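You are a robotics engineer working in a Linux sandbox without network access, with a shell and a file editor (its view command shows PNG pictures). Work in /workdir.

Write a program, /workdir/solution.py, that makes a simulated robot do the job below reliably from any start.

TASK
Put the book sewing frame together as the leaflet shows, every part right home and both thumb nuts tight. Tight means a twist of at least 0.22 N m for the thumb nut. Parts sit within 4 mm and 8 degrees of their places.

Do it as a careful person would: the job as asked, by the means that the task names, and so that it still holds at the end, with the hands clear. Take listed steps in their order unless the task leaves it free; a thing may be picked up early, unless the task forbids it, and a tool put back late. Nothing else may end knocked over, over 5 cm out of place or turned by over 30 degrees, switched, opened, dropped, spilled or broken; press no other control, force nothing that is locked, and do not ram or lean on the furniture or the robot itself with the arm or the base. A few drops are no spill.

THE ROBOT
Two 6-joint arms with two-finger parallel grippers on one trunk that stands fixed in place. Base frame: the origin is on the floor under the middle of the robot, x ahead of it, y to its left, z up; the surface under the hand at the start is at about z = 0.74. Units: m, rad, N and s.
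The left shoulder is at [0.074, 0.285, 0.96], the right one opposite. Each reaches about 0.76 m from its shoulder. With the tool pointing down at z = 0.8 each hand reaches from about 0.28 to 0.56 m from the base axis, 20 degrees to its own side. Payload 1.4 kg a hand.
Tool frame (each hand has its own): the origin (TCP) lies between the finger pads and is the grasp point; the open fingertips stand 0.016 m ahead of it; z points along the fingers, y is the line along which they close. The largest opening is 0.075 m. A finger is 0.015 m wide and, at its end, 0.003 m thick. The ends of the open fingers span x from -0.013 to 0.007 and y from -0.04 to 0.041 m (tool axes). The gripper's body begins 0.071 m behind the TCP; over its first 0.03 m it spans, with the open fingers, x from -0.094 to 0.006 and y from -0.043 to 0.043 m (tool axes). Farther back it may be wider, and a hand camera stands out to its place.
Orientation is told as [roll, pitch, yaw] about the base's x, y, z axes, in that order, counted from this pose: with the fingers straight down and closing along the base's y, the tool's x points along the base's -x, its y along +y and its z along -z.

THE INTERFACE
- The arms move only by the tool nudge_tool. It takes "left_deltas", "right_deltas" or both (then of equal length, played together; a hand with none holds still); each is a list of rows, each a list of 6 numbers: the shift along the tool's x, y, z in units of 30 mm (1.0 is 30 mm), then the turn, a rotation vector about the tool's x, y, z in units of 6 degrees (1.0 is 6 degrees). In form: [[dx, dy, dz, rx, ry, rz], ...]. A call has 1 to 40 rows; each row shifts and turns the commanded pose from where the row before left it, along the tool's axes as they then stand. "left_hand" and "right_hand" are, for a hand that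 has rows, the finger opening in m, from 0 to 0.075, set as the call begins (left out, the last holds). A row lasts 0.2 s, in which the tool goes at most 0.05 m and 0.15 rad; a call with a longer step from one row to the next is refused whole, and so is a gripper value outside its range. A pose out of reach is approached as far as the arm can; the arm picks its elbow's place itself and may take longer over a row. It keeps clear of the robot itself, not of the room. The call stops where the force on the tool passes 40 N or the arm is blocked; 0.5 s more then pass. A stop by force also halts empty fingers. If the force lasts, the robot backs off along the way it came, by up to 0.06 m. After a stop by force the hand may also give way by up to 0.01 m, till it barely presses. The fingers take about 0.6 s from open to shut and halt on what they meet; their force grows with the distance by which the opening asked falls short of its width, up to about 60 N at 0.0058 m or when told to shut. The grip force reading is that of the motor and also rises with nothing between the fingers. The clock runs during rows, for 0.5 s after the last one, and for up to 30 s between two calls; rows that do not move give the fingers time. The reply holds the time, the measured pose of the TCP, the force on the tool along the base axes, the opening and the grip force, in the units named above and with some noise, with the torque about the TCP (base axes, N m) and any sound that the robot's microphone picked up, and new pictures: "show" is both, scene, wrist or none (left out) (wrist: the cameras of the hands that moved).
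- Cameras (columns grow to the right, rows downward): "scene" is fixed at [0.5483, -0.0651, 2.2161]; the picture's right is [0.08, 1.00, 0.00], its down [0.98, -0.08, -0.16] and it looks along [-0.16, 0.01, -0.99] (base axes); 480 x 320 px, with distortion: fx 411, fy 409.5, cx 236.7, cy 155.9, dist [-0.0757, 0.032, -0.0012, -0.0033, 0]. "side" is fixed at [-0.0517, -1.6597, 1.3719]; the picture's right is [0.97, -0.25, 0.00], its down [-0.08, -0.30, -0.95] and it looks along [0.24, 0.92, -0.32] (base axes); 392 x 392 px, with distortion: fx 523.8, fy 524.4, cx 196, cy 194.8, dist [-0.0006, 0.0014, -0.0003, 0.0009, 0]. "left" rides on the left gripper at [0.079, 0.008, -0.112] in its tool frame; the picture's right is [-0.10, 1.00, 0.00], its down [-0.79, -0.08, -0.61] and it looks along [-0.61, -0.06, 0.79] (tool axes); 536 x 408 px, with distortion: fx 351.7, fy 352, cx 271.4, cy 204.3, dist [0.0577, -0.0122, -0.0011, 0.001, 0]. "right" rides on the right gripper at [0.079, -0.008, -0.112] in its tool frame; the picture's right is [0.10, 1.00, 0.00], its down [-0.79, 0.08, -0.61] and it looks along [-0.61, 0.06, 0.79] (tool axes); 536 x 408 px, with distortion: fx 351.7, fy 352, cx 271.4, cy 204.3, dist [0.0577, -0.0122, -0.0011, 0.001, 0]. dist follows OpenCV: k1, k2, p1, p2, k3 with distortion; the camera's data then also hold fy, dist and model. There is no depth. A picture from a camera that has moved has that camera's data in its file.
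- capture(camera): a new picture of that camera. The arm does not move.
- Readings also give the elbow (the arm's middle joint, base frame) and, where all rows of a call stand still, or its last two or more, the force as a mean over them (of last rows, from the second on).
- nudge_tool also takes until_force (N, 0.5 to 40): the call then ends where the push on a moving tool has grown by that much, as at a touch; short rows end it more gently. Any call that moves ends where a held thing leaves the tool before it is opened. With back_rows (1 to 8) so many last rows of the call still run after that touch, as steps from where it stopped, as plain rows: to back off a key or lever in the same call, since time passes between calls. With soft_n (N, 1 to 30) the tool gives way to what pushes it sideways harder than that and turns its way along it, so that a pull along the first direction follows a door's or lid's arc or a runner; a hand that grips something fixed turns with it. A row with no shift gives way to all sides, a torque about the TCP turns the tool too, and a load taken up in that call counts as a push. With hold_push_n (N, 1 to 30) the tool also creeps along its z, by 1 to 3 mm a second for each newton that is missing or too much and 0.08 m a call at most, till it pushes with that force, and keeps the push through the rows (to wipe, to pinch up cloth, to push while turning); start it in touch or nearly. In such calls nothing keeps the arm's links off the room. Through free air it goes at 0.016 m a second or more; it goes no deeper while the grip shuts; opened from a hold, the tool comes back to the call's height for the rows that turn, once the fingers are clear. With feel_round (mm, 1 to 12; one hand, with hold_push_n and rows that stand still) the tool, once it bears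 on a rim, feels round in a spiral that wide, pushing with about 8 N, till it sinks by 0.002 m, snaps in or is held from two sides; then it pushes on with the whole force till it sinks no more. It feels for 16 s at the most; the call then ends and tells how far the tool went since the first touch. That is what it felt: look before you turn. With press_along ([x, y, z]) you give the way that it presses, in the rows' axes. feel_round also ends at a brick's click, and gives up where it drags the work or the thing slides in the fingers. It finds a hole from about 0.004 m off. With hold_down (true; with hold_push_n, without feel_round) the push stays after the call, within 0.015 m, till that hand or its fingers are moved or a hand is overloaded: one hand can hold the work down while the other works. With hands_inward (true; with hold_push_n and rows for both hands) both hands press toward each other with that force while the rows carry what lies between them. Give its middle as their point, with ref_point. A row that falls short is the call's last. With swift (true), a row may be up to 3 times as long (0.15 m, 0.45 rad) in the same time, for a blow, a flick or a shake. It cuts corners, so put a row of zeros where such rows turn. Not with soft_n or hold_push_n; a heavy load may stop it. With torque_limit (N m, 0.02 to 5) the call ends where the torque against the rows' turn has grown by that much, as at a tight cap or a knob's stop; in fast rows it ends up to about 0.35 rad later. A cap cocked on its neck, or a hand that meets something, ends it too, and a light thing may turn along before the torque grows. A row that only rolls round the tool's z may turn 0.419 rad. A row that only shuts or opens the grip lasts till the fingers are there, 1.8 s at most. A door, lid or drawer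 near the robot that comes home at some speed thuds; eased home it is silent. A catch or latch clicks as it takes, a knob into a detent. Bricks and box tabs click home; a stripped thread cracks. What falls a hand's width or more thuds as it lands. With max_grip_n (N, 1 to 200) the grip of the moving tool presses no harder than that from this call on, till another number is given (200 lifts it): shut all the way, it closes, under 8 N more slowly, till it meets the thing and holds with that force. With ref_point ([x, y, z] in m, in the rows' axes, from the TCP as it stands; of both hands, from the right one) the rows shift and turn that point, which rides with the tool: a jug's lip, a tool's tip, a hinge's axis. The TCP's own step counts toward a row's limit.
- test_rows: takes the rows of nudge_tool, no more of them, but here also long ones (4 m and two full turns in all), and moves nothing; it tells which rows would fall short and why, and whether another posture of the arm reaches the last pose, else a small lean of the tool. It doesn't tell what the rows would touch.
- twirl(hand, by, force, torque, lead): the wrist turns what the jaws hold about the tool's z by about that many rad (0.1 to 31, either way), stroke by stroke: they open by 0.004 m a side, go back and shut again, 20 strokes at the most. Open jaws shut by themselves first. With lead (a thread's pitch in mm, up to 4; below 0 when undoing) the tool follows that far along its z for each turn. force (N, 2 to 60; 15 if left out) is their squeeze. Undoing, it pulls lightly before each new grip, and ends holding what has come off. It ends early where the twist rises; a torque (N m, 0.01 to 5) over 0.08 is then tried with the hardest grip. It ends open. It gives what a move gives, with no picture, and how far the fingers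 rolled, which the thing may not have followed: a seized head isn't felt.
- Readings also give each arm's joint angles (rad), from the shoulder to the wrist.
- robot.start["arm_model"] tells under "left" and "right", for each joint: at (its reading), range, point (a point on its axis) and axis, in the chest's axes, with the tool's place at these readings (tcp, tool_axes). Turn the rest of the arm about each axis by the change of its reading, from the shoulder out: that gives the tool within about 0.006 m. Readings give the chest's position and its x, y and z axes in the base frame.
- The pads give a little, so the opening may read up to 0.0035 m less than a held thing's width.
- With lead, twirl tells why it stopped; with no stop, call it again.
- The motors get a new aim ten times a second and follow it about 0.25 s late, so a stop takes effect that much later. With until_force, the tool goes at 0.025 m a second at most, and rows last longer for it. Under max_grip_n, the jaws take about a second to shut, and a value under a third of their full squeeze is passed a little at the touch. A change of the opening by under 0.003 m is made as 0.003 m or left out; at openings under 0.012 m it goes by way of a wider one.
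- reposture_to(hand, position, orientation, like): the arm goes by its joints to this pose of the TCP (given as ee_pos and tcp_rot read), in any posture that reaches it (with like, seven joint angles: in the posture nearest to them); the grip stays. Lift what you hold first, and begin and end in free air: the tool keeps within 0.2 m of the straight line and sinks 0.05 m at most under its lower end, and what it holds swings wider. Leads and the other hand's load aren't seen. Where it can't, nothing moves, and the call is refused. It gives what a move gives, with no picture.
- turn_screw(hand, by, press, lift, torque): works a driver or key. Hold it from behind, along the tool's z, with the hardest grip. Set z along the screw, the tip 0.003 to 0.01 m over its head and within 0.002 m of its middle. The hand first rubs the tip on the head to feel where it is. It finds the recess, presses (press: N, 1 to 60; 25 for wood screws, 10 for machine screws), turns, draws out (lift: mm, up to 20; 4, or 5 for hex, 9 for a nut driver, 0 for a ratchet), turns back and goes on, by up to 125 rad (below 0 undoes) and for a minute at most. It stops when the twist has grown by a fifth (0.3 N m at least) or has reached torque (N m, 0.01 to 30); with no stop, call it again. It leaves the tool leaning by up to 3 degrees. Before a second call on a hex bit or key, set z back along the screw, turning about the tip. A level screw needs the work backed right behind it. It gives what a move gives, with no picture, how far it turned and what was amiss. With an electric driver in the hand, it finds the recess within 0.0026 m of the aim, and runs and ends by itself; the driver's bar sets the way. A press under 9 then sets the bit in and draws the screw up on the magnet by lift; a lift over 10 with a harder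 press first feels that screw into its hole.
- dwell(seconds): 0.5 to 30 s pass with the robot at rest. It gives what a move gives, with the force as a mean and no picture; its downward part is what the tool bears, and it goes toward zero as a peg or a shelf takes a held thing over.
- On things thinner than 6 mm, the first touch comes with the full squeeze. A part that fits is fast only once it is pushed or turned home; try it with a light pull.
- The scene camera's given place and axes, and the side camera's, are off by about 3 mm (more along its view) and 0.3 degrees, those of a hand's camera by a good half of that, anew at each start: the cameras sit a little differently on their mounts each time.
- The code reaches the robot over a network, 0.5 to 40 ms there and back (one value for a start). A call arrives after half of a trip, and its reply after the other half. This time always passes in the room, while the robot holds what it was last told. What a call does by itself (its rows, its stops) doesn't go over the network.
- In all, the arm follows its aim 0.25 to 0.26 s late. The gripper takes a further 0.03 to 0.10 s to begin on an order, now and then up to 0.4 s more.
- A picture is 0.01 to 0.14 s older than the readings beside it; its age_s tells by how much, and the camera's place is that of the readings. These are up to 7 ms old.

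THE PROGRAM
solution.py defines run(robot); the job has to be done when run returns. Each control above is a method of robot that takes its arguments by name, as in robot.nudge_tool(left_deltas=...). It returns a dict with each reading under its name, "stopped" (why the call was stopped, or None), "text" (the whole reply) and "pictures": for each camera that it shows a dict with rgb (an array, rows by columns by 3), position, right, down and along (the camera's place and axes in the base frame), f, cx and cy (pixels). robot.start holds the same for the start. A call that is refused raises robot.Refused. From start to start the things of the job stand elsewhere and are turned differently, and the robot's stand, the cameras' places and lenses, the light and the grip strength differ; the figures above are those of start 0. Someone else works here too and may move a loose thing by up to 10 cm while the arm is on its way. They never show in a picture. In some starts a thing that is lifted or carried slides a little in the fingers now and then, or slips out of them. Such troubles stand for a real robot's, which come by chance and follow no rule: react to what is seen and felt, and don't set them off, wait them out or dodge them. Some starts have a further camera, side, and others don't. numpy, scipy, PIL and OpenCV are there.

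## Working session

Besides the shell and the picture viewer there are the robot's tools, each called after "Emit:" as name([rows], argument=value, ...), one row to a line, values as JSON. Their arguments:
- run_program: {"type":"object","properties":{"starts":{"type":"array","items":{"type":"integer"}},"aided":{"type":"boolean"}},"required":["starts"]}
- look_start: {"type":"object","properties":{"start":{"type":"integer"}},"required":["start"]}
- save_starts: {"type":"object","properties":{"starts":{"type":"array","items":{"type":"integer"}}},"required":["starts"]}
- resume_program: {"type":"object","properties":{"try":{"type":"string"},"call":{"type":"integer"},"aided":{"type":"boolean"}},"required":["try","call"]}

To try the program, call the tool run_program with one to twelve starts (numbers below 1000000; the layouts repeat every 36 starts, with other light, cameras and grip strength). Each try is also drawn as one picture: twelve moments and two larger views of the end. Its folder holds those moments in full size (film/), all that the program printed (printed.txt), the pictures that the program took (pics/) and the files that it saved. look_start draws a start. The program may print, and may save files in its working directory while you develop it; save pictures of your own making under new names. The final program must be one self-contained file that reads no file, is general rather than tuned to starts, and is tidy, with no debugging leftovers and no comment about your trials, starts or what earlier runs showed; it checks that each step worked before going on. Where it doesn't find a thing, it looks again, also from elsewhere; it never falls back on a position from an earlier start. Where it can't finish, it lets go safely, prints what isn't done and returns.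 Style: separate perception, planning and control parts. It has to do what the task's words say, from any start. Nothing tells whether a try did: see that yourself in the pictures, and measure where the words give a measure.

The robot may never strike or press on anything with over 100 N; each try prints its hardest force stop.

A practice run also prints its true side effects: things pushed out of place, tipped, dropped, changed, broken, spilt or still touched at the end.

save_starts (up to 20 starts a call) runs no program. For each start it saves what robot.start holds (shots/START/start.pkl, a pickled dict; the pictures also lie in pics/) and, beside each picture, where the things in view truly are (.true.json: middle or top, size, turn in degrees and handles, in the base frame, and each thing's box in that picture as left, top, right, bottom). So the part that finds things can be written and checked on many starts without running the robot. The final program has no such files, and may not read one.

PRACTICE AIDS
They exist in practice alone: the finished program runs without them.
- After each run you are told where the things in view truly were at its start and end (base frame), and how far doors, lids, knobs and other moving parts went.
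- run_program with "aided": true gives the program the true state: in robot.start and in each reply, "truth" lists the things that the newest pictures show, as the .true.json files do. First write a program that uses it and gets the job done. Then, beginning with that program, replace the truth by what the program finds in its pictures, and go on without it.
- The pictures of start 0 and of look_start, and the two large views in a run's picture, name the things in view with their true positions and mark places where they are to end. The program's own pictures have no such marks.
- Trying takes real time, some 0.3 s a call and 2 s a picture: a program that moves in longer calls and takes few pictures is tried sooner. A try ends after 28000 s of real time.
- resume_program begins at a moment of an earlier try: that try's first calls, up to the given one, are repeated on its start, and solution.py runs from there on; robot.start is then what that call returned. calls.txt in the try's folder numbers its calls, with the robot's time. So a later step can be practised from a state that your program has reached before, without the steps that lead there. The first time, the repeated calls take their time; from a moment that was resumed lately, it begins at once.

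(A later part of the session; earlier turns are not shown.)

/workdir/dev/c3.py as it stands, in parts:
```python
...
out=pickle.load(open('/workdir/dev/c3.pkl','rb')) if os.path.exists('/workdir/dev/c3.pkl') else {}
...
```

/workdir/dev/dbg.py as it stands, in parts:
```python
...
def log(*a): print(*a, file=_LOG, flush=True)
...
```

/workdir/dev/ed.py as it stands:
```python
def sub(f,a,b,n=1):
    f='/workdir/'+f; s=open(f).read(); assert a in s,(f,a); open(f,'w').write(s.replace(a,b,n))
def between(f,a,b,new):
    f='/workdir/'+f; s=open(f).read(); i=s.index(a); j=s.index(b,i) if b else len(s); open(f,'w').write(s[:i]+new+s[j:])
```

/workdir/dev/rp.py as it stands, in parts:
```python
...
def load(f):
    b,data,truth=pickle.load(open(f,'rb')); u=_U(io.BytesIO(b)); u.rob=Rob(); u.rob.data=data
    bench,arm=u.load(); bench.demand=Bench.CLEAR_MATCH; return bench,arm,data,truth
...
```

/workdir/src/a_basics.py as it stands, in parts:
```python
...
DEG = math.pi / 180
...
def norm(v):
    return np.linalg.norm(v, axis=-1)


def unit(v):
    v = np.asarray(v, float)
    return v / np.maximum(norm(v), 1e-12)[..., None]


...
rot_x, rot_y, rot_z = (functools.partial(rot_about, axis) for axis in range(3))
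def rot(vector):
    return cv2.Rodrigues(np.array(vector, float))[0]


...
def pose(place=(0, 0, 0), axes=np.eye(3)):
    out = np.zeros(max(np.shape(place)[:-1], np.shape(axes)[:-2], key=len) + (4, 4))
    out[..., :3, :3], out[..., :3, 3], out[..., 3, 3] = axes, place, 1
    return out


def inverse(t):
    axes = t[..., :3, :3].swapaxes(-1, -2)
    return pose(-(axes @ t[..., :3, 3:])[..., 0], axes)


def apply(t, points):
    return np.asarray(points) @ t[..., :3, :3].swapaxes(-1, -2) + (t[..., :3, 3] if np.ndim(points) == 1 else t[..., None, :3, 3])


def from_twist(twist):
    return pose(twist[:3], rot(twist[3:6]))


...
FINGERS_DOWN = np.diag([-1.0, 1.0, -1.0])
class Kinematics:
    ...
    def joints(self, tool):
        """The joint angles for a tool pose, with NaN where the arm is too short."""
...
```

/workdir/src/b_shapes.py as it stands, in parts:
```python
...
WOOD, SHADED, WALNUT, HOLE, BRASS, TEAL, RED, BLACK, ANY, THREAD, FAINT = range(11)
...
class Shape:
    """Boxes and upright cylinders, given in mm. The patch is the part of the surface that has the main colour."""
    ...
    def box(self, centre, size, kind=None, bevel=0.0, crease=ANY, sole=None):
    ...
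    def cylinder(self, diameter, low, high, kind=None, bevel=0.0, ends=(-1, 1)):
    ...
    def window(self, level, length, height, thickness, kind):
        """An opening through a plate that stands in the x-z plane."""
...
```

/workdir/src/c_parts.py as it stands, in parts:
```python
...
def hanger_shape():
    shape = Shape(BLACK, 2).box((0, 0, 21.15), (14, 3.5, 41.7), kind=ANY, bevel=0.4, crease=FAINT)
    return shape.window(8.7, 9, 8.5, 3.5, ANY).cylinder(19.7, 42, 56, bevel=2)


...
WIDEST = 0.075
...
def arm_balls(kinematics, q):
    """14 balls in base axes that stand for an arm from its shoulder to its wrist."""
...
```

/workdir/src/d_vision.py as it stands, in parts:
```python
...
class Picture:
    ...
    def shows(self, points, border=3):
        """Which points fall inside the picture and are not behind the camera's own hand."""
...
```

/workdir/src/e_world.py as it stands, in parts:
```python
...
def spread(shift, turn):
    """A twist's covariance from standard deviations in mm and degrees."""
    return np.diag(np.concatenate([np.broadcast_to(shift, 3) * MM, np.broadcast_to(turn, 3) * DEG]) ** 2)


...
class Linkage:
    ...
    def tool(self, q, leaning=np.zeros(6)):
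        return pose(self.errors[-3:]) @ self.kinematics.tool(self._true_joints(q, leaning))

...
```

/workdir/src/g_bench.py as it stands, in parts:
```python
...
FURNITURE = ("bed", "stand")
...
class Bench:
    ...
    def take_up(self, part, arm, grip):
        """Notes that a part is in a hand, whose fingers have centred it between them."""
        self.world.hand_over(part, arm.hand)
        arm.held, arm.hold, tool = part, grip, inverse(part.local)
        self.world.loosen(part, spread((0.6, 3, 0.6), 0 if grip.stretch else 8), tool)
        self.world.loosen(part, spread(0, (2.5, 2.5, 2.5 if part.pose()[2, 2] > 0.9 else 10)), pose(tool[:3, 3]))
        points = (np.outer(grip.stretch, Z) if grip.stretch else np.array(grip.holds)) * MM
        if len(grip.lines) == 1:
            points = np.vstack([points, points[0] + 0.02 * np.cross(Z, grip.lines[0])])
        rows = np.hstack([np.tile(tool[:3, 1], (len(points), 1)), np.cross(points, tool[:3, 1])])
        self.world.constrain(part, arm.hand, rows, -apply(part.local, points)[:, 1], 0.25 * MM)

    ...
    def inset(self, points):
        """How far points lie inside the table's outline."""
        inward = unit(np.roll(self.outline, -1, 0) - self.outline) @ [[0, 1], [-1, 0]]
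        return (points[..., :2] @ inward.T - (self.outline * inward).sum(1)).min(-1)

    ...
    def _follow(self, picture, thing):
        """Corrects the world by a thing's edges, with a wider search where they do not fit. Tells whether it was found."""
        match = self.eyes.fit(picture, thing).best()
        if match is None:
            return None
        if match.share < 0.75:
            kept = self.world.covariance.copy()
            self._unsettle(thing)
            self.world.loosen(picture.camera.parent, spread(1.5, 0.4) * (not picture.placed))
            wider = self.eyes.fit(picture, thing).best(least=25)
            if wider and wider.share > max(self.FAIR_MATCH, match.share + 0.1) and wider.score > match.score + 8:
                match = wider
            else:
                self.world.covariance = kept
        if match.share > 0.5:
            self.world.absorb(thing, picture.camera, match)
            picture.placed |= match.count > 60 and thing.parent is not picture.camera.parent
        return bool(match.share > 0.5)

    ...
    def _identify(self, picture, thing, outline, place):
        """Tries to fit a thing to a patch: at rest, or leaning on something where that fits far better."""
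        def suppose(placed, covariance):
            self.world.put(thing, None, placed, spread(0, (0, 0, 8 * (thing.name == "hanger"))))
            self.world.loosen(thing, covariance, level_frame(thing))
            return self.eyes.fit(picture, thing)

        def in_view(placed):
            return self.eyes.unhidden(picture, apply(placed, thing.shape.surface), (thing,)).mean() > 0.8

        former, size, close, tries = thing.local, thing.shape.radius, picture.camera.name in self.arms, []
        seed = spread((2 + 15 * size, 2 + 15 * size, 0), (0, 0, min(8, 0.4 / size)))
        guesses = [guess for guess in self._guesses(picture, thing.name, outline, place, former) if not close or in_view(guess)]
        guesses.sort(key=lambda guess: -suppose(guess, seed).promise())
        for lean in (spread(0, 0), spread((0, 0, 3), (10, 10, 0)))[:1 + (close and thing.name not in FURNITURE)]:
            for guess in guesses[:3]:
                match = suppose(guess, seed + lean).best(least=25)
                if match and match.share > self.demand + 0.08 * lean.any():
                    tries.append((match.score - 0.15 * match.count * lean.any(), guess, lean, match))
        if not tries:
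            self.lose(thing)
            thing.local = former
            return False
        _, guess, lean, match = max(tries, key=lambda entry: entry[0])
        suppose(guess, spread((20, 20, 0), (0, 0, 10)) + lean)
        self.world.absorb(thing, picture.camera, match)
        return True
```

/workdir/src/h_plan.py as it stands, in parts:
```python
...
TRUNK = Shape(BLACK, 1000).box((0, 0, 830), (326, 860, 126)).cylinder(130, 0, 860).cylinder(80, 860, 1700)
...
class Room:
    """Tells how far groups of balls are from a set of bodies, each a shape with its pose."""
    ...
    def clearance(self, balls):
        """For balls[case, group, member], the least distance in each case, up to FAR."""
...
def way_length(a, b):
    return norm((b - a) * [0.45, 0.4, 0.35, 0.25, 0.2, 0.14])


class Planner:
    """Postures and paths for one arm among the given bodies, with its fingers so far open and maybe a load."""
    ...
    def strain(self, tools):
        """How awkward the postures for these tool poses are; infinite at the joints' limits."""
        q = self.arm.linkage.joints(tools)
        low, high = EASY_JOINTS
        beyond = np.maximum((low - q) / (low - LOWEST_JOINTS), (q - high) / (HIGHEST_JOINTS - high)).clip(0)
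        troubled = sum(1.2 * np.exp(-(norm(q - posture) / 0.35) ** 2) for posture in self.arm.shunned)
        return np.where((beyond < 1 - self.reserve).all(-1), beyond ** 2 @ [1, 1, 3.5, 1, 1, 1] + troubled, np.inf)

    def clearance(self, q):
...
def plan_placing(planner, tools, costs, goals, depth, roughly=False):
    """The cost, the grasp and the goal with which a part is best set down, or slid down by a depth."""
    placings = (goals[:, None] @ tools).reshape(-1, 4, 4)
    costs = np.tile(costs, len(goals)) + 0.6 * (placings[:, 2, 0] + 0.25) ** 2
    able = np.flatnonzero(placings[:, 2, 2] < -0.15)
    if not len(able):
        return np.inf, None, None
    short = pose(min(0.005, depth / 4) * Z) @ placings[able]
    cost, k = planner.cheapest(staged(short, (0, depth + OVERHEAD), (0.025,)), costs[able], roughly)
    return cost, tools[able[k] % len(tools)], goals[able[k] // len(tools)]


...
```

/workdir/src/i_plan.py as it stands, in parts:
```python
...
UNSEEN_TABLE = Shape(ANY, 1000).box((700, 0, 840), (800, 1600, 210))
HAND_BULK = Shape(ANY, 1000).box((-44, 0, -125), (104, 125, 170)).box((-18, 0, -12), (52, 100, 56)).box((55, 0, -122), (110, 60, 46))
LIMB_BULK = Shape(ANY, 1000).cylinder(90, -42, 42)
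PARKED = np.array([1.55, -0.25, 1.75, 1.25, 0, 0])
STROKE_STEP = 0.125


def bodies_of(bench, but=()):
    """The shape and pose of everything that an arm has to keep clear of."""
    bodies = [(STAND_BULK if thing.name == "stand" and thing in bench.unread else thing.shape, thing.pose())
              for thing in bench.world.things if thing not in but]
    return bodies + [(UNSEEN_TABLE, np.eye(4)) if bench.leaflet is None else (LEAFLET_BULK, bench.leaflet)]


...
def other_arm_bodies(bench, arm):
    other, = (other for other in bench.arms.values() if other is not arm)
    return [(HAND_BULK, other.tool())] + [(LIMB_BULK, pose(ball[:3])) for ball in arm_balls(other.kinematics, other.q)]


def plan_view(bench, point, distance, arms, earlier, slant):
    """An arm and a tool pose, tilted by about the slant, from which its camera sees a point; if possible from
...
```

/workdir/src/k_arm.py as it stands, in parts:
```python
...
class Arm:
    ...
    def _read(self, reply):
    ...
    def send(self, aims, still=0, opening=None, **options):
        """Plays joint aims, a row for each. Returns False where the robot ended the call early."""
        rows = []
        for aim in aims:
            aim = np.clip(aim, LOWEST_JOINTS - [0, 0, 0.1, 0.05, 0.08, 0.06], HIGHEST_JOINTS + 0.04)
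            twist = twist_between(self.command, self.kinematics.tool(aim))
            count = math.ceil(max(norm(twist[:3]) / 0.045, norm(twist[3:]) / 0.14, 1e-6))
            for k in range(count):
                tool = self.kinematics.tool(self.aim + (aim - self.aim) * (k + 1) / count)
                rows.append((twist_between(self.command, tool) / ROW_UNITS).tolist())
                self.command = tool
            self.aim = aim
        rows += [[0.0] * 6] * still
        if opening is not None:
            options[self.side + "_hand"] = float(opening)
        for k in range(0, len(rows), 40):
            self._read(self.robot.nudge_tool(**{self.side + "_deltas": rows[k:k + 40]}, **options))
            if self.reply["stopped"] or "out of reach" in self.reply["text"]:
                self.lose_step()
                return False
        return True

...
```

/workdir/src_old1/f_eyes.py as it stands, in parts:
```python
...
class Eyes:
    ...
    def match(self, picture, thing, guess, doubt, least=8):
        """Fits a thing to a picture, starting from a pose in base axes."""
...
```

```bash
cd /workdir && export OMP_NUM_THREADS=1 OPENBLAS_NUM_THREADS=1 && python dev/t17.py '03*' hanger,nut '' v > /tmp/o0 & cd /workdir; sleep 3; PYTHONPATH=dev python - <<'E'
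from ed import *
sub('src/c_parts.py','box((0, 0, 21.15), (14, 3.5, 41.7), kind=ANY, bevel=0.4, crease=FAINT)','box((0, 0, 21.25), (13.8, 3.4, 41.5), kind=ANY, bevel=0.4, crease=FAINT)')
sub('src/c_parts.py','window(8.7, 9, 8.5, 3.5, ANY).cylinder(19.7, 42, 56, bevel=2)','window(8.85, 9, 8.7, 3, ANY).cylinder(19.5, 42, 55.9, bevel=2)')
E
OMP_NUM_THREADS=1 python dev/t17.py '03*' hanger '' v; python dev/c7.py '031*' hanger; wait; cat /tmp/o0
```

```text
/030_start3 110 hanger [ 0.7  0.6  0.7 -0.5  7.2]
/031_start0 153 hanger [ 0.1  0.5  0.8 -0.  -1. ]
/031_start0 191 hanger [2.  0.7 0.1 1.4 1.9]
031_start25 191 hanger [ 1.5 -0.2  0.7  0.6  0.1]
031_start25 205 hanger [ 0.8  0.2  0.7  0.  -0. ]
031_start25 214 hanger [-0.2 -1.   0.9 -0.6 -8.1]
/031_start6 180 hanger [-0.9 -0.   0.8 -0.8  1. ]
/031_start6 198 hanger [ 1.  -0.1  0.5 -0.5  1.8]
/031_start6 216 hanger [-0.8 -0.2  0.8 -0.  -8.1]
/031_start6 230 hanger [ 2.3  0.   0.3 -0.1  1.9]
hanger   10 mean [ 0.6  0.   0.6 -0.1 -0.3] rms [1.22, 0.46, 0.69, 0.61, 4.42]
54 [66.4 78.6 90.2]
('blade', 8, 'side') 2009 sure 0.97 [-0.37, -0.01, 0.22]
('blade', 8, 'z0') 447 sure 0.88 [-0.9, -0.31, 0.14]
('blade', 8, 'z40') 16 sure 1.00 [-0.03, 0.13, 0.23]
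('blade', 10, 'side') 512 sure 0.99 [-0.3, 0.33, 0.53]
('blade', 10, 'z0') 23 sure 0.97 [0.46, 0.81, 0.89]
('head', 7, 'side') 490 sure 0.99 [-0.3, -0.08, 0.07]
('head', 7, 'z44') 616 sure 0.93 [-0.25, 0.02, 0.23]
('head', 7, 'z56') 766 sure 0.97 [-0.3, -0.03, 0.21]
('win', 8, 'side') 246 sure 0.94 [-0.41, -0.03, 0.25]
('win', 8, 'z12') 123 sure 0.99 [-0.45, -0.1, 0.18]
('win', 8, 'z4') 123 sure 0.99 [-0.75, -0.13, 0.4]
/030_start3 62 nut [-0.   0.7  0.9 -0.5  0. ]
/030_start3 82 nut [-0.1 -0.  -0.2 -0.3  0. ]
/030_start3 110 hanger [ 1.3  0.6  0.6 -0.4  6.8]
/031_start0 97 nut [-1.  -0.3  0.5  0.4  0. ]
/031_start0 123 nut [ 0.9 -0.3 -0.   0.5  0. ]
/031_start0 153 hanger [ 1.   0.4  0.9 -0.6 -2.3]
/031_start0 191 hanger [2.6 0.7 0.1 0.9 0.5]
031_start22 144 nut [ 0.6 -1.2 -0.9 -4.5  0. ]
031_start22 174 nut [-6.9 -0.3 18.6 -0.2  0. ]
031_start25 145 nut [ 0.1 -0.5  0.5 -0.4  0. ]
031_start25 165 nut [-0.8 -0.3  0.4 -0.1  0. ]
031_start25 191 hanger [ 2.  -0.1  0.6  0.5  0.9]
031_start25 205 hanger [ 1.4  0.   0.5  0.2 -0.2]
031_start25 214 hanger [ 0.2 -0.9  0.9 -0.8 -7.8]
/031_start6 136 nut [ 0.5 -0.6 -0.1  0.9  0. ]
/031_start6 156 nut [-0.9 -0.3  0.5 -0.8  0. ]
/031_start6 180 hanger [-0.1  0.2  0.6 -0.3  1.4]
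/031_start6 198 hanger [ 1.4 -0.   0.4 -0.6  1.2]
/031_start6 216 hanger [-1.7  0.5  1.1  0.2 -1.4]
/031_start6 230 hanger [ 2.8  0.2  0.1 -0.1  2.3]
nut      10 mean [-0.8 -0.3  2.  -0.5  0. ] rms [2.28, 0.56, 5.91, 1.51, 0.0]
hanger   10 mean [ 1.1  0.2  0.6 -0.1  0.1] rms [1.68, 0.46, 0.66, 0.53, 3.5]
```

```bash
cd /workdir && grep -n "^def \|^class \|    def " src/a_basics.py | tr '\n' ' ' && sed -n '/^class Setback/,/^def /p' src/a_basics.py | head -30 && PYTHONPATH=dev python - <<'E'
from ed import *
between('src/i_plan.py','def plan_view','def plan_strokes','''def plan_view(bench, point, distance, arms, earlier, slants):
    """An arm and a tool pose from which its camera sees a point, if possible from elsewhere than the earlier places.
    The line of sight keeps one of the slants from the vertical, and the nearer to the first the better."""
    best, things = (np.inf, None, None), [(thing.shape, thing.pose()) for thing in bench.world.things]
    yaw, slant, roll, reach = (a.ravel() for a in np.meshgrid(np.arange(24) * 15 * DEG, slants, np.linspace(-1.2, 1.2, 5), (1, 1.15, 1.3)))
    for arm in arms:
        others = other_arm_bodies(bench, arm)
        planner, screens = Planner(arm, bench.level, bodies_of(bench) + others, WIDEST), Room([(TRUNK, np.eye(4))] + things + others[1:])
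        mount = bench.eyes.cameras[arm.side].local
        ahead = mount[:3, :3] @ unit([0, -0.2, 1])
        axes = rot_z(yaw) @ rot_y(-slant - math.asin(ahead[0])) @ FINGERS_DOWN @ rot(np.outer(roll, ahead))
        tools = pose(point, axes) @ pose(-mount[:3, 3] - np.outer(distance * reach, ahead))
        eyes, q = apply(tools, mount[:3, 3]), planner.joints(tools)
        costs = planner.strain(tools) + (slant - slants[0]) ** 2 + 0.3 * roll ** 2 + 3 * (reach - 1)
        costs += sum(2 * np.exp(-(norm(eyes - eye) / (0.4 * distance)) ** 2) for eye in earlier)
        costs += 0.5 * np.nan_to_num(way_length(arm.q, q))
        for k in np.argsort(costs):
            if costs[k] >= best[0]:
                break
            sight = np.pad(np.linspace(eyes[k], point + 0.015 * Z, 40)[:-7], ((0, 0), (0, 1)))
            if planner.clearance(q[k, None])[0] > 0.025 and screens.clearance(sight[None, None])[0] > 0.012:
                best = (costs[k], arm, tools[k])
    return best[1:]


''')
E
cat > dev/t18.py <<'E'
exec(open('/workdir/dev/rp.py').read())
for d,n,_ in pickle.load(open('/tmp/hs.pkl','rb')):
    b,a,data,truth=load(f'{d}/l{n+2:03d}.pkl'); h=a.held; o=[x for x in b.arms.values() if x is not a]; p=apply(h.pose(),0.014*Z); s=f'{d[-8:]} {n} {a.side} {p*1e3}'
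    for dist,sl in ((0.2,(0.8,)),(0.2,(1.0,)),(0.2,(1.2,)),):
        t=time.time(); arm,tool=plan_view(b,p,dist,o,[],sl)
        if arm is None: s+=' | none'; continue
        e=apply(tool,b.eyes.cameras[arm.side].local[:3,3])-p; l=h.pose()[:3,:3].T@e
        s+=f" | d{norm(e):.2f} az{math.atan(abs(l[1]/l[0]))/DEG:.0f} {arm.linkage.joints(tool)} {time.time()-t:.1f}s"
    print(s)
E
python dev/t18.py
```

```text
27:class Setback(Exception): 31:class Awkward(Setback): 35:class Missing(Setback): 38:    def __init__(self, thing): 43:def norm(v): 47:def unit(v): 52:def rot_about(axis, angle): 64:def rot(vector): 68:def rot_vector(matrix): 76:def pose(place=(0, 0, 0), axes=np.eye(3)): 82:def inverse(t): 87:def apply(t, points): 91:def from_twist(twist): 95:def twist_between(a, b): 101:def heading(t): 105:def turned_about(point, axes): 118:class Kinematics: 119:    def __init__(self, base): 122:    def frames(self, q): 131:    def tool(self, q): 135:    def jacobian(self, q): 140:    def joints(self, tool): class Setback(Exception):
    """A step did not work out."""


class Awkward(Setback):
    """A part has to be laid down and taken anew."""


class Missing(Setback):
    """A thing does not show where it should be."""

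    def __init__(self, thing):
        super().__init__(f"the {thing.name} is not where it was")
        self.thing = thing


def norm(v):Traceback (most recent call last):
  File "/workdir/dev/t18.py", line 5, in <module>
    t=time.time(); arm,tool=plan_view(b,p,dist,o,[],sl)
                            ~~~~~~~~~^^^^^^^^^^^^^^^^^^
  File "<string>", line 1556, in plan_view
  File "<string>", line 65, in rot
cv2.error: OpenCV(4.12.0) /io/opencv/modules/calib3d/src/calibration_base.cpp:131: error: (-2:Unspecified error) in function 'void cv::Rodrigues(cv::InputArray, cv::OutputArray, cv::OutputArray)'
> Input matrix must be 1x3 or 3x1 for a rotation vector, or 3x3 for a rotation matrix:
>     '((srcSz == Size(3, 1) || srcSz == Size(1, 3)) && srccn == 1) || (srcSz == Size(1, 1) && srccn == 3) || (srcSz == Size(3, 3) && srccn == 1)'
> where
>     'srcSz' is [3 x 360]
```

```bash
cd /workdir && sed -i 's/FINGERS_DOWN @ rot(np.outer(roll, ahead))/FINGERS_DOWN @ Rotation.from_rotvec(np.outer(roll, ahead)).as_matrix()/' src/i_plan.py && python dev/t18.py | sed 's/  */ /g'
```

```text
0_start3 110 right [448.9 85.9 936. ] | none | none | none
1_start0 153 right [ 408.5 -178.6 932.3] | none | none | d0.26 az36 [-0.6 0.7 0.9 1.1 0.8 1.8] 0.1s
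1_start0 191 right [ 405.6 -126.1 933.9] | none | none | d0.26 az37 [-0.5 0.6 1.1 1.1 0.8 1.9] 0.1s
_start25 191 left [389.3 43.7 931.9] | none | none | none
_start25 205 left [392.4 -11.4 934.7] | none | none | d0.26 az0 [ 0.3 -0.3 2.5 0. -0.7 -1.9] 0.1s
_start25 214 right [394.9 -66.6 932.8] | none | d0.26 az35 [-0.5 0.4 1.3 1.1 0.6 1.9] 0.1s | d0.26 az20 [-0.5 0.1 1.8 0.6 0.7 1.6] 0.1s
1_start6 180 right [402.1 -15. 933.5] | none | none | d0.26 az8 [-0.2 0.6 1.2 1.4 1. 0.3] 0.1s
1_start6 198 right [395.4 38. 931.3] | none | none | none
1_start6 216 left [393.6 91.8 933.6] | none | none | d0.26 az1 [ 0.6 0. 2. 0.4 -0.4 -1.2] 0.0s
1_start6 230 left [389.9 147.1 933.3] | none | none | none
```

```bash
cd /workdir && PYTHONPATH=dev python - <<'E'
from ed import *
between('src/i_plan.py','def plan_view','        eyes, q = apply','''def plan_view(bench, point, distance, arms, earlier, slants, spots=((0, -0.2),)):
    """An arm and a tool pose from which its camera sees a point, if possible from elsewhere than the earlier places:
    at one of the spots of its picture, and at one of the slants from the vertical, the nearer to the first the better."""
    best, things = (np.inf, None, None), [(thing.shape, thing.pose()) for thing in bench.world.things]
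    grid = np.meshgrid(np.arange(24) * 15 * DEG, slants, (-0.7, 0, 0.7), (1, 1.15, 1.3, 1.5), range(len(spots)))
    yaw, slant, roll, reach, spot = (column.ravel() for column in grid)
    for arm in arms:
        others = other_arm_bodies(bench, arm)
        planner, screens = Planner(arm, bench.level, bodies_of(bench) + others, WIDEST), Room([(TRUNK, np.eye(4))] + things + others[1:])
        mount = bench.eyes.cameras[arm.side].local
        ahead = unit(np.pad(spots, ((0, 0), (0, 1)), constant_values=1) @ mount[:3, :3].T)[spot]
        across = unit(np.cross(Y, ahead))
        sighting = pose(mount[:3, 3] + ahead * distance * reach[:, None], np.stack([across, np.cross(ahead, across), ahead], -1))
        tools = pose(point, rot_z(yaw) @ rot_y(-slant) @ FINGERS_DOWN @ rot_z(roll)) @ inverse(sighting)
''')
sub('dev/t18.py','[],sl)','[],sl,((0,-0.36),(-0.42,-0.3),(0.42,-0.3)))')
E
python dev/t18.py | sed 's/  */ /g'
```

```text
0_start3 110 right [448.9 85.9 936. ] | none | d0.30 az40 [-0.1 0. 1.7 1.1 0.3 -0.1] 0.1s | d0.26 az40 [-0. -0.1 2. 0.6 0.4 -0.2] 0.1s
1_start0 153 right [ 408.5 -178.6 932.3] | none | d0.30 az18 [-0.7 0.3 1.5 0.4 0.5 1.2] 0.1s | d0.26 az27 [-0.7 0.4 1.5 0.6 0.2 -0.5] 0.1s
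1_start0 191 right [ 405.6 -126.1 933.9] | none | d0.30 az41 [-0.7 0.2 1.5 1. -0. -0.7] 0.1s | d0.26 az11 [-0.5 0.4 1.4 0.8 0.4 -0.1] 0.1s
_start25 191 left [389.3 43.7 931.9] | none | d0.30 az17 [ 0.3 0.4 1.2 1.2 -0.3 -0.1] 0.1s | d0.26 az32 [ 0.4 0.1 1.9 0.6 -0.3 0.2] 0.1s
_start25 205 left [392.4 -11.4 934.7] | none | d0.30 az33 [ 0.2 0.1 1.6 1.1 -0.3 0. ] 0.1s | d0.26 az48 [ 0.3 -0.2 2.1 0.6 -0.2 0.4] 0.1s
_start25 214 right [394.9 -66.6 932.8] | d0.30 az17 [-0.6 0.1 1.4 1.1 0.4 1.7] 0.1s | d0.26 az13 [-0.5 0.4 1.3 1. 0.3 -0.1] 0.1s | d0.23 az2 [-0.4 0.5 1.3 0.9 0.6 0.2] 0.1s
1_start6 180 right [402.1 -15. 933.5] | none | d0.30 az25 [-0.3 0.1 1.6 1. 0.2 -0.1] 0.1s | d0.26 az25 [-0.3 0. 1.9 0.6 0.4 -0.2] 0.1s
1_start6 198 right [395.4 38. 931.3] | none | d0.30 az25 [-0.2 0. 1.6 1.1 0.3 0. ] 0.1s | d0.26 az10 [-0.1 0.2 1.7 0.9 0.6 0.3] 0.1s
1_start6 216 left [393.6 91.8 933.6] | d0.30 az11 [ 0.7 0.3 1.3 1.2 -0.4 -1.7] 0.1s | d0.26 az49 [0.7 0.2 1.6 0.9 0. 0.7] 0.1s | d0.23 az19 [ 0.5 0.4 1.5 0.7 -0.4 0.1] 0.0s
1_start6 230 left [389.9 147.1 933.3] | none | d0.30 az34 [ 0.7 0.3 1.3 1. -0.1 0.4] 0.1s | d0.26 az20 [ 0.6 0.4 1.4 0.7 -0.4 0.2] 0.1s
```

```bash
cd /workdir && cat > /tmp/x.py <<'E'
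exec(open('/workdir/dev/rp.py').read())
src=open('/workdir/src/i_plan.py').read(); src=src[src.index('def plan_view'):src.index('def plan_strokes')]
exec(src.replace("            if planner.clearance(q[k","            CNT.append((round(costs[k],2),reach[k],roll[k],spot[k],planner.clearance(q[k, None])[0]*1e3,screens.clearance(sight[None, None])[0]*1e3))\n            if planner.clearance(q[k"))
for d,n,_ in pickle.load(open('/tmp/hs.pkl','rb'))[4:7]:
    CNT=[]
    b,a,data,truth=load(f'{d}/l{n+2:03d}.pkl'); h=a.held; o=[x for x in b.arms.values() if x is not a]; p=apply(h.pose(),0.014*Z)
    plan_view(b,p,0.2,o,[],(1.0,),((0,-0.36),(-0.42,-0.3),(0.42,-0.3)))
    C=np.array(CNT); print(len(C)); print(C[np.argsort(-np.minimum(C[:,4]-25,C[:,5]-12))[:6]])
E
python /tmp/x.py
```

```text
207
[[ 2.1  1.5  0.7  2.  40.  35.6]
 [ 1.5  1.3  0.7  2.  22.2 29.6]
 [ 2.   1.5  0.   2.  18.5 35.6]
 [ 1.5  1.3  0.7  2.  18.2 29.6]
 [ 1.6  1.3  0.7  2.  15.5 29.6]
 [ 1.8  1.3 -0.7  2.  14.9 29.6]]
158
[[ 1.7  1.3 -0.7  1.  31.1 29.2]
 [ 1.5  1.3 -0.7  1.  24.4 29.3]
 [ 1.6  1.3  0.   1.  19.9 29.1]
 [ 1.6  1.3 -0.7  1.  18.2 29.4]
 [ 1.6  1.3  0.7  1.  18.  29.1]
 [ 1.3  1.1 -0.7  1.  10.6 24.7]]
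203
[[ 2.1  1.5 -0.7  1.  40.  35.4]
 [ 2.   1.5  0.   1.  23.6 35.6]
 [ 1.5  1.3 -0.7  1.  15.2 29.4]
 [ 1.7  1.3 -0.7  1.  14.8 29.5]
 [ 1.5  1.3 -0.7  1.  13.5 29.4]
 [ 1.7  1.3  0.7  1.  11.6 29.6]]
```

```bash
cd /workdir && cat > dev/land.py <<'E'
import sys,glob,re
for d in sorted(glob.glob('/workdir/runs/'+sys.argv[1])):
    cur=None; out=[]
    for l in open(d+'/log.txt'):
        m=re.match(r'= step \d+ fit (\S+)',l)
        if m: cur=[m[1]]; out.append(cur)
        m=re.match(r'    landing \[(.*)\]',l)
        if m: cur.append('('+','.join(f'{float(x):.1f}' for x in m[1].split()[:2])+')')
        if l.startswith('   miss'): cur[-1]+='x'
        if 'call_onl' in l: cur.append('O')
    for c in out:
        if c[0].split('@')[0] in sys.argv[2]: print(d[-7:],' '.join(c[:18]))
E
python dev/land.py '03*' nut
```

```text
_start3 nut@-132 (-0.2,-0.3)
_start3 nut@132 (-0.2,-0.2)
_start0 nut@-132 (-0.1,0.0)
_start0 nut@132 (0.0,-0.1)x (-0.8,0.3)x O (1.0,-0.3)x (0.2,1.3)x (0.2,-0.9)
start22 nut@-132 (-0.1,0.0)x (0.1,-0.6)x O (0.4,0.7)x (-0.8,0.3)x (0.9,-0.0)x (0.0,-0.6)x (0.2,1.6)x (-1.6,-0.3)x (0.7,-1.5)x (1.6,-0.1)x (-0.5,-1.1) (-4.2,-1.2)x (0.3,-5.2)x O (4.1,-7.2)x (2.5,-5.2)x
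start25 nut@-132 (0.3,0.2)
start25 nut@132 (0.1,-0.7)x (0.2,0.4)x O (-0.7,-0.5)
_start6 nut@-132 (-0.8,0.4)
_start6 nut@132 (0.2,0.2)x (0.0,-0.6)
```

```bash
cd /workdir && PYTHONPATH=dev python - <<'E'
from ed import *
# planner
sub('src/i_plan.py','''HAND_BULK = Shape(ANY, 1000).box((-44, 0, -125), (104, 125, 170)).box((-18, 0, -12), (52, 100, 56)).box((55, 0, -122), (110, 60, 46))
''','''HAND_BULK = Shape(ANY, 1000).box((-44, 0, -130), (104, 125, 160)).box((55, 0, -122), (110, 60, 46))
FINGER_BULK = Shape(ANY, 1000).box((-11, 0, 2), (36, 12, 28)).box((-30, 0, -31), (74, 34, 38))
''')
sub('src/i_plan.py','''    return [(HAND_BULK, other.tool())] + [(LIMB_BULK, pose(ball[:3])) for ball in arm_balls(other.kinematics, other.q)]
''','''    hand = [(HAND_BULK, other.tool())] + [(FINGER_BULK, other.tool() @ pose(way * (other.opening / 2 + 0.004))) for way in (Y, -Y)]
    return hand + [(LIMB_BULK, pose(ball[:3])) for ball in arm_balls(other.kinematics, other.q)]
''')
sub('src/i_plan.py','things + others[1:])','things + others)')
sub('src/i_plan.py','[0] > 0.025 and screens.clearance(sight[None, None])[0] > 0.012','[0] > 0.022 and screens.clearance(sight[None, None])[0] > 0.008')
sub('src/i_plan.py','''STROKE_STEP = 0.125
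''','''STROKE_STEP = 0.125

# Slants of a line of sight, the best first, and spots of a picture that keep the fingers well away from what it shows.
FROM_ABOVE, ASLANT, FROM_THE_SIDE = (0.36, 0.06, 0.2, 0.5, 0.65, 0.8, 0.95), (1.1, 0.95, 1.25, 1.4, 1.55), (1.4, 1.1, 1.25, 1.55)
PAST_THE_FINGERS = ((0, -0.33), (-0.42, -0.28), (0.42, -0.28))
''')
sub('src/h_plan.py','placings[:, 2, 2] < -0.15)','placings[:, 2, 2] < -3 * planner.reserve)')
# perception
sub('src/g_bench.py','''            if wider and wider.share > max(self.FAIR_MATCH, match.share + 0.1) and wider.score > match.score + 8:''',
'''            demand = self.CLEAR_MATCH if thing.parent is None and thing.name not in FURNITURE else self.FAIR_MATCH
            if wider and wider.share > max(demand, match.share + 0.1) and wider.score > match.score + 8:''')
sub('src/g_bench.py','''        former, size, close, tries =''','''        def sunk(placed):
            points = apply(placed, thing.shape.surface)
            return ((points[:, 2] < self.level - 0.003) & (self.inset(points) > 0.01)).any()

        former, size, close, tries =''')
sub('src/g_bench.py','''match.share > self.demand + 0.08 * lean.any():''','''match.share > self.demand + 0.08 * lean.any() and not sunk(guess @ from_twist(match.twist)):''')
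sub('src/g_bench.py','''spread(0, (0, 0, 8 * (thing.name == "hanger")))''','''spread(0, (0, 0, 2 * (thing.name == "hanger")))''')
sub('src/g_bench.py','''2.5 if part.pose()[2, 2] > 0.9 else 10''','''2.5 if part.pose()[2, 2] > 0.9 else 7''')
# arm
sub('src/k_arm.py','''            self._read(self.robot.nudge_tool(**{self.side + "_deltas": rows[k:k + 40]}, **options))
''','''            try:
                self._read(self.robot.nudge_tool(**{self.side + "_deltas": rows[k:k + 40]}, **options))
            except self.robot.Refused as refusal:
                self.reply = {**self.reply, "stopped": str(refusal)}
''')
E
sed -n 1,26p src/a_basics.py; sed -n 1,75p src/e_world.py
```

```text
"""Puts the book sewing frame together: anchors, uprights, collars, crossbar, thumb nuts, hangers.

Units are m, rad and N. A pose is a 4 x 4 matrix, and a twist is a shift followed by a rotation vector. Most of the
geometry also takes arrays of poses or postures.
"""
import contextlib
import functools
import itertools
import math
from collections import namedtuple

import cv2
import numpy as np
from scipy.ndimage import gaussian_filter1d, minimum_filter1d
from scipy.spatial.transform import Rotation

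# ======================================================================================================
# Geometry
# ======================================================================================================

MM = 0.001
DEG = math.pi / 180
X, Y, Z = np.eye(3)
SIDES = {"left": 1, "right": -1}


# ------------------------------------------------------------------------------------------------------
# The world: one Kalman filter over the arms' errors, the cameras' mounts and the poses of the things
# ------------------------------------------------------------------------------------------------------


def spread(shift, turn):
    """A twist's covariance from standard deviations in mm and degrees."""
    return np.diag(np.concatenate([np.broadcast_to(shift, 3) * MM, np.broadcast_to(turn, 3) * DEG]) ** 2)


def adjoint(t):
    out = np.zeros((6, 6))
    out[:3, :3] = out[3:, 3:] = t[:3, :3]
    out[:3, 3:] = np.cross(t[:3, 3], t[:3, :3].T).T
    return out


class Node:
    """Something with an uncertain pose relative to a parent."""

    def __init__(self, world, name, shape=None):
        self.name, self.shape = name, shape
        self.parent, self.local = None, np.eye(4)
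        self.slot = world.allot(self, 6)

    def pose(self):
        return self.local if self.parent is None else self.parent.pose() @ self.local

    def motion(self, size):
        """How the node moves, in base axes, with each number of the filter."""
        out = np.zeros((6, size)) if self.parent is None else self.parent.motion(size)
        out[:, self.slot] = adjoint(self.pose())
        return out

    def correct(self, change):
        self.local = self.local @ from_twist(change)


class Linkage:
    """Where an arm's tool truly is. Its errors are six offsets of the joints' readings, four amounts of sag, three of
    play beyond the usual, and a shift that mostly makes up for the offsets in the middle of the work space."""

    PLAY = np.array([3.5, 1.2, 0.6, 0.6, 1.0, 1.0]) * 1e-3
    USUAL = np.array([0, 0, 0, 0, 0, 0, 15, 6, 4, -5, 0, 0, 0, 2, 0, 2.5]) * 1e-3
    DOUBT = np.array([8, 11, 15, 55, 28, 55, 7, 9, 9, 9, 2, 1.2, 2, 2, 2, 2]) * 1e-3
    MIDDLE = np.array([0, 0.4, 1.85, 0.9, 0, 0])

    def __init__(self, world, kinematics):
        self.kinematics = kinematics
        self.q, self.leaning, self.errors = np.zeros(6), np.zeros(6), self.USUAL
        self.slot = world.allot(self, len(self.DOUBT))
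        causes = np.diag(self.DOUBT)
        causes[-3:, :6] = -kinematics.jacobian(self.MIDDLE)[:3] * self.DOUBT[:6]
        world.covariance[self.slot, self.slot] = causes @ causes.T

    def _effects(self, q, leaning):
        upper, fore, wrist = np.moveaxis(np.cumsum(q[..., 1:4], -1), -1, 0)
        out = np.zeros(q.shape + (13,)) + np.eye(6, 13)
        out[..., 1, 6] = 0.85 * np.sin(upper) + 0.25 * np.sin(fore)
        out[..., 2, 7], out[..., 3, 8], out[..., 4, 9] = np.sin(fore), np.sin(wrist), np.sin(q[..., 4]) * np.cos(wrist)
        out[..., 0, 10], out[..., 1, 11], out[..., 4, 12] = leaning[[0, 1, 4]]
        return out

    def _true_joints(self, q, leaning):
        return q - self.PLAY * leaning + self._effects(q, leaning) @ self.errors[:-3]

    def tool(self, q, leaning=np.zeros(6)):
        return pose(self.errors[-3:]) @ self.kinematics.tool(self._true_joints(q, leaning))

    def joints(self, tool, leaning=np.zeros(6)):
        """The joint readings at which the tool truly has this pose."""
        true = self.kinematics.joints(pose(-self.errors[-3:]) @ tool)
        q = true - self.errors[:6]
        return q + true - self._true_joints(q, leaning)
```

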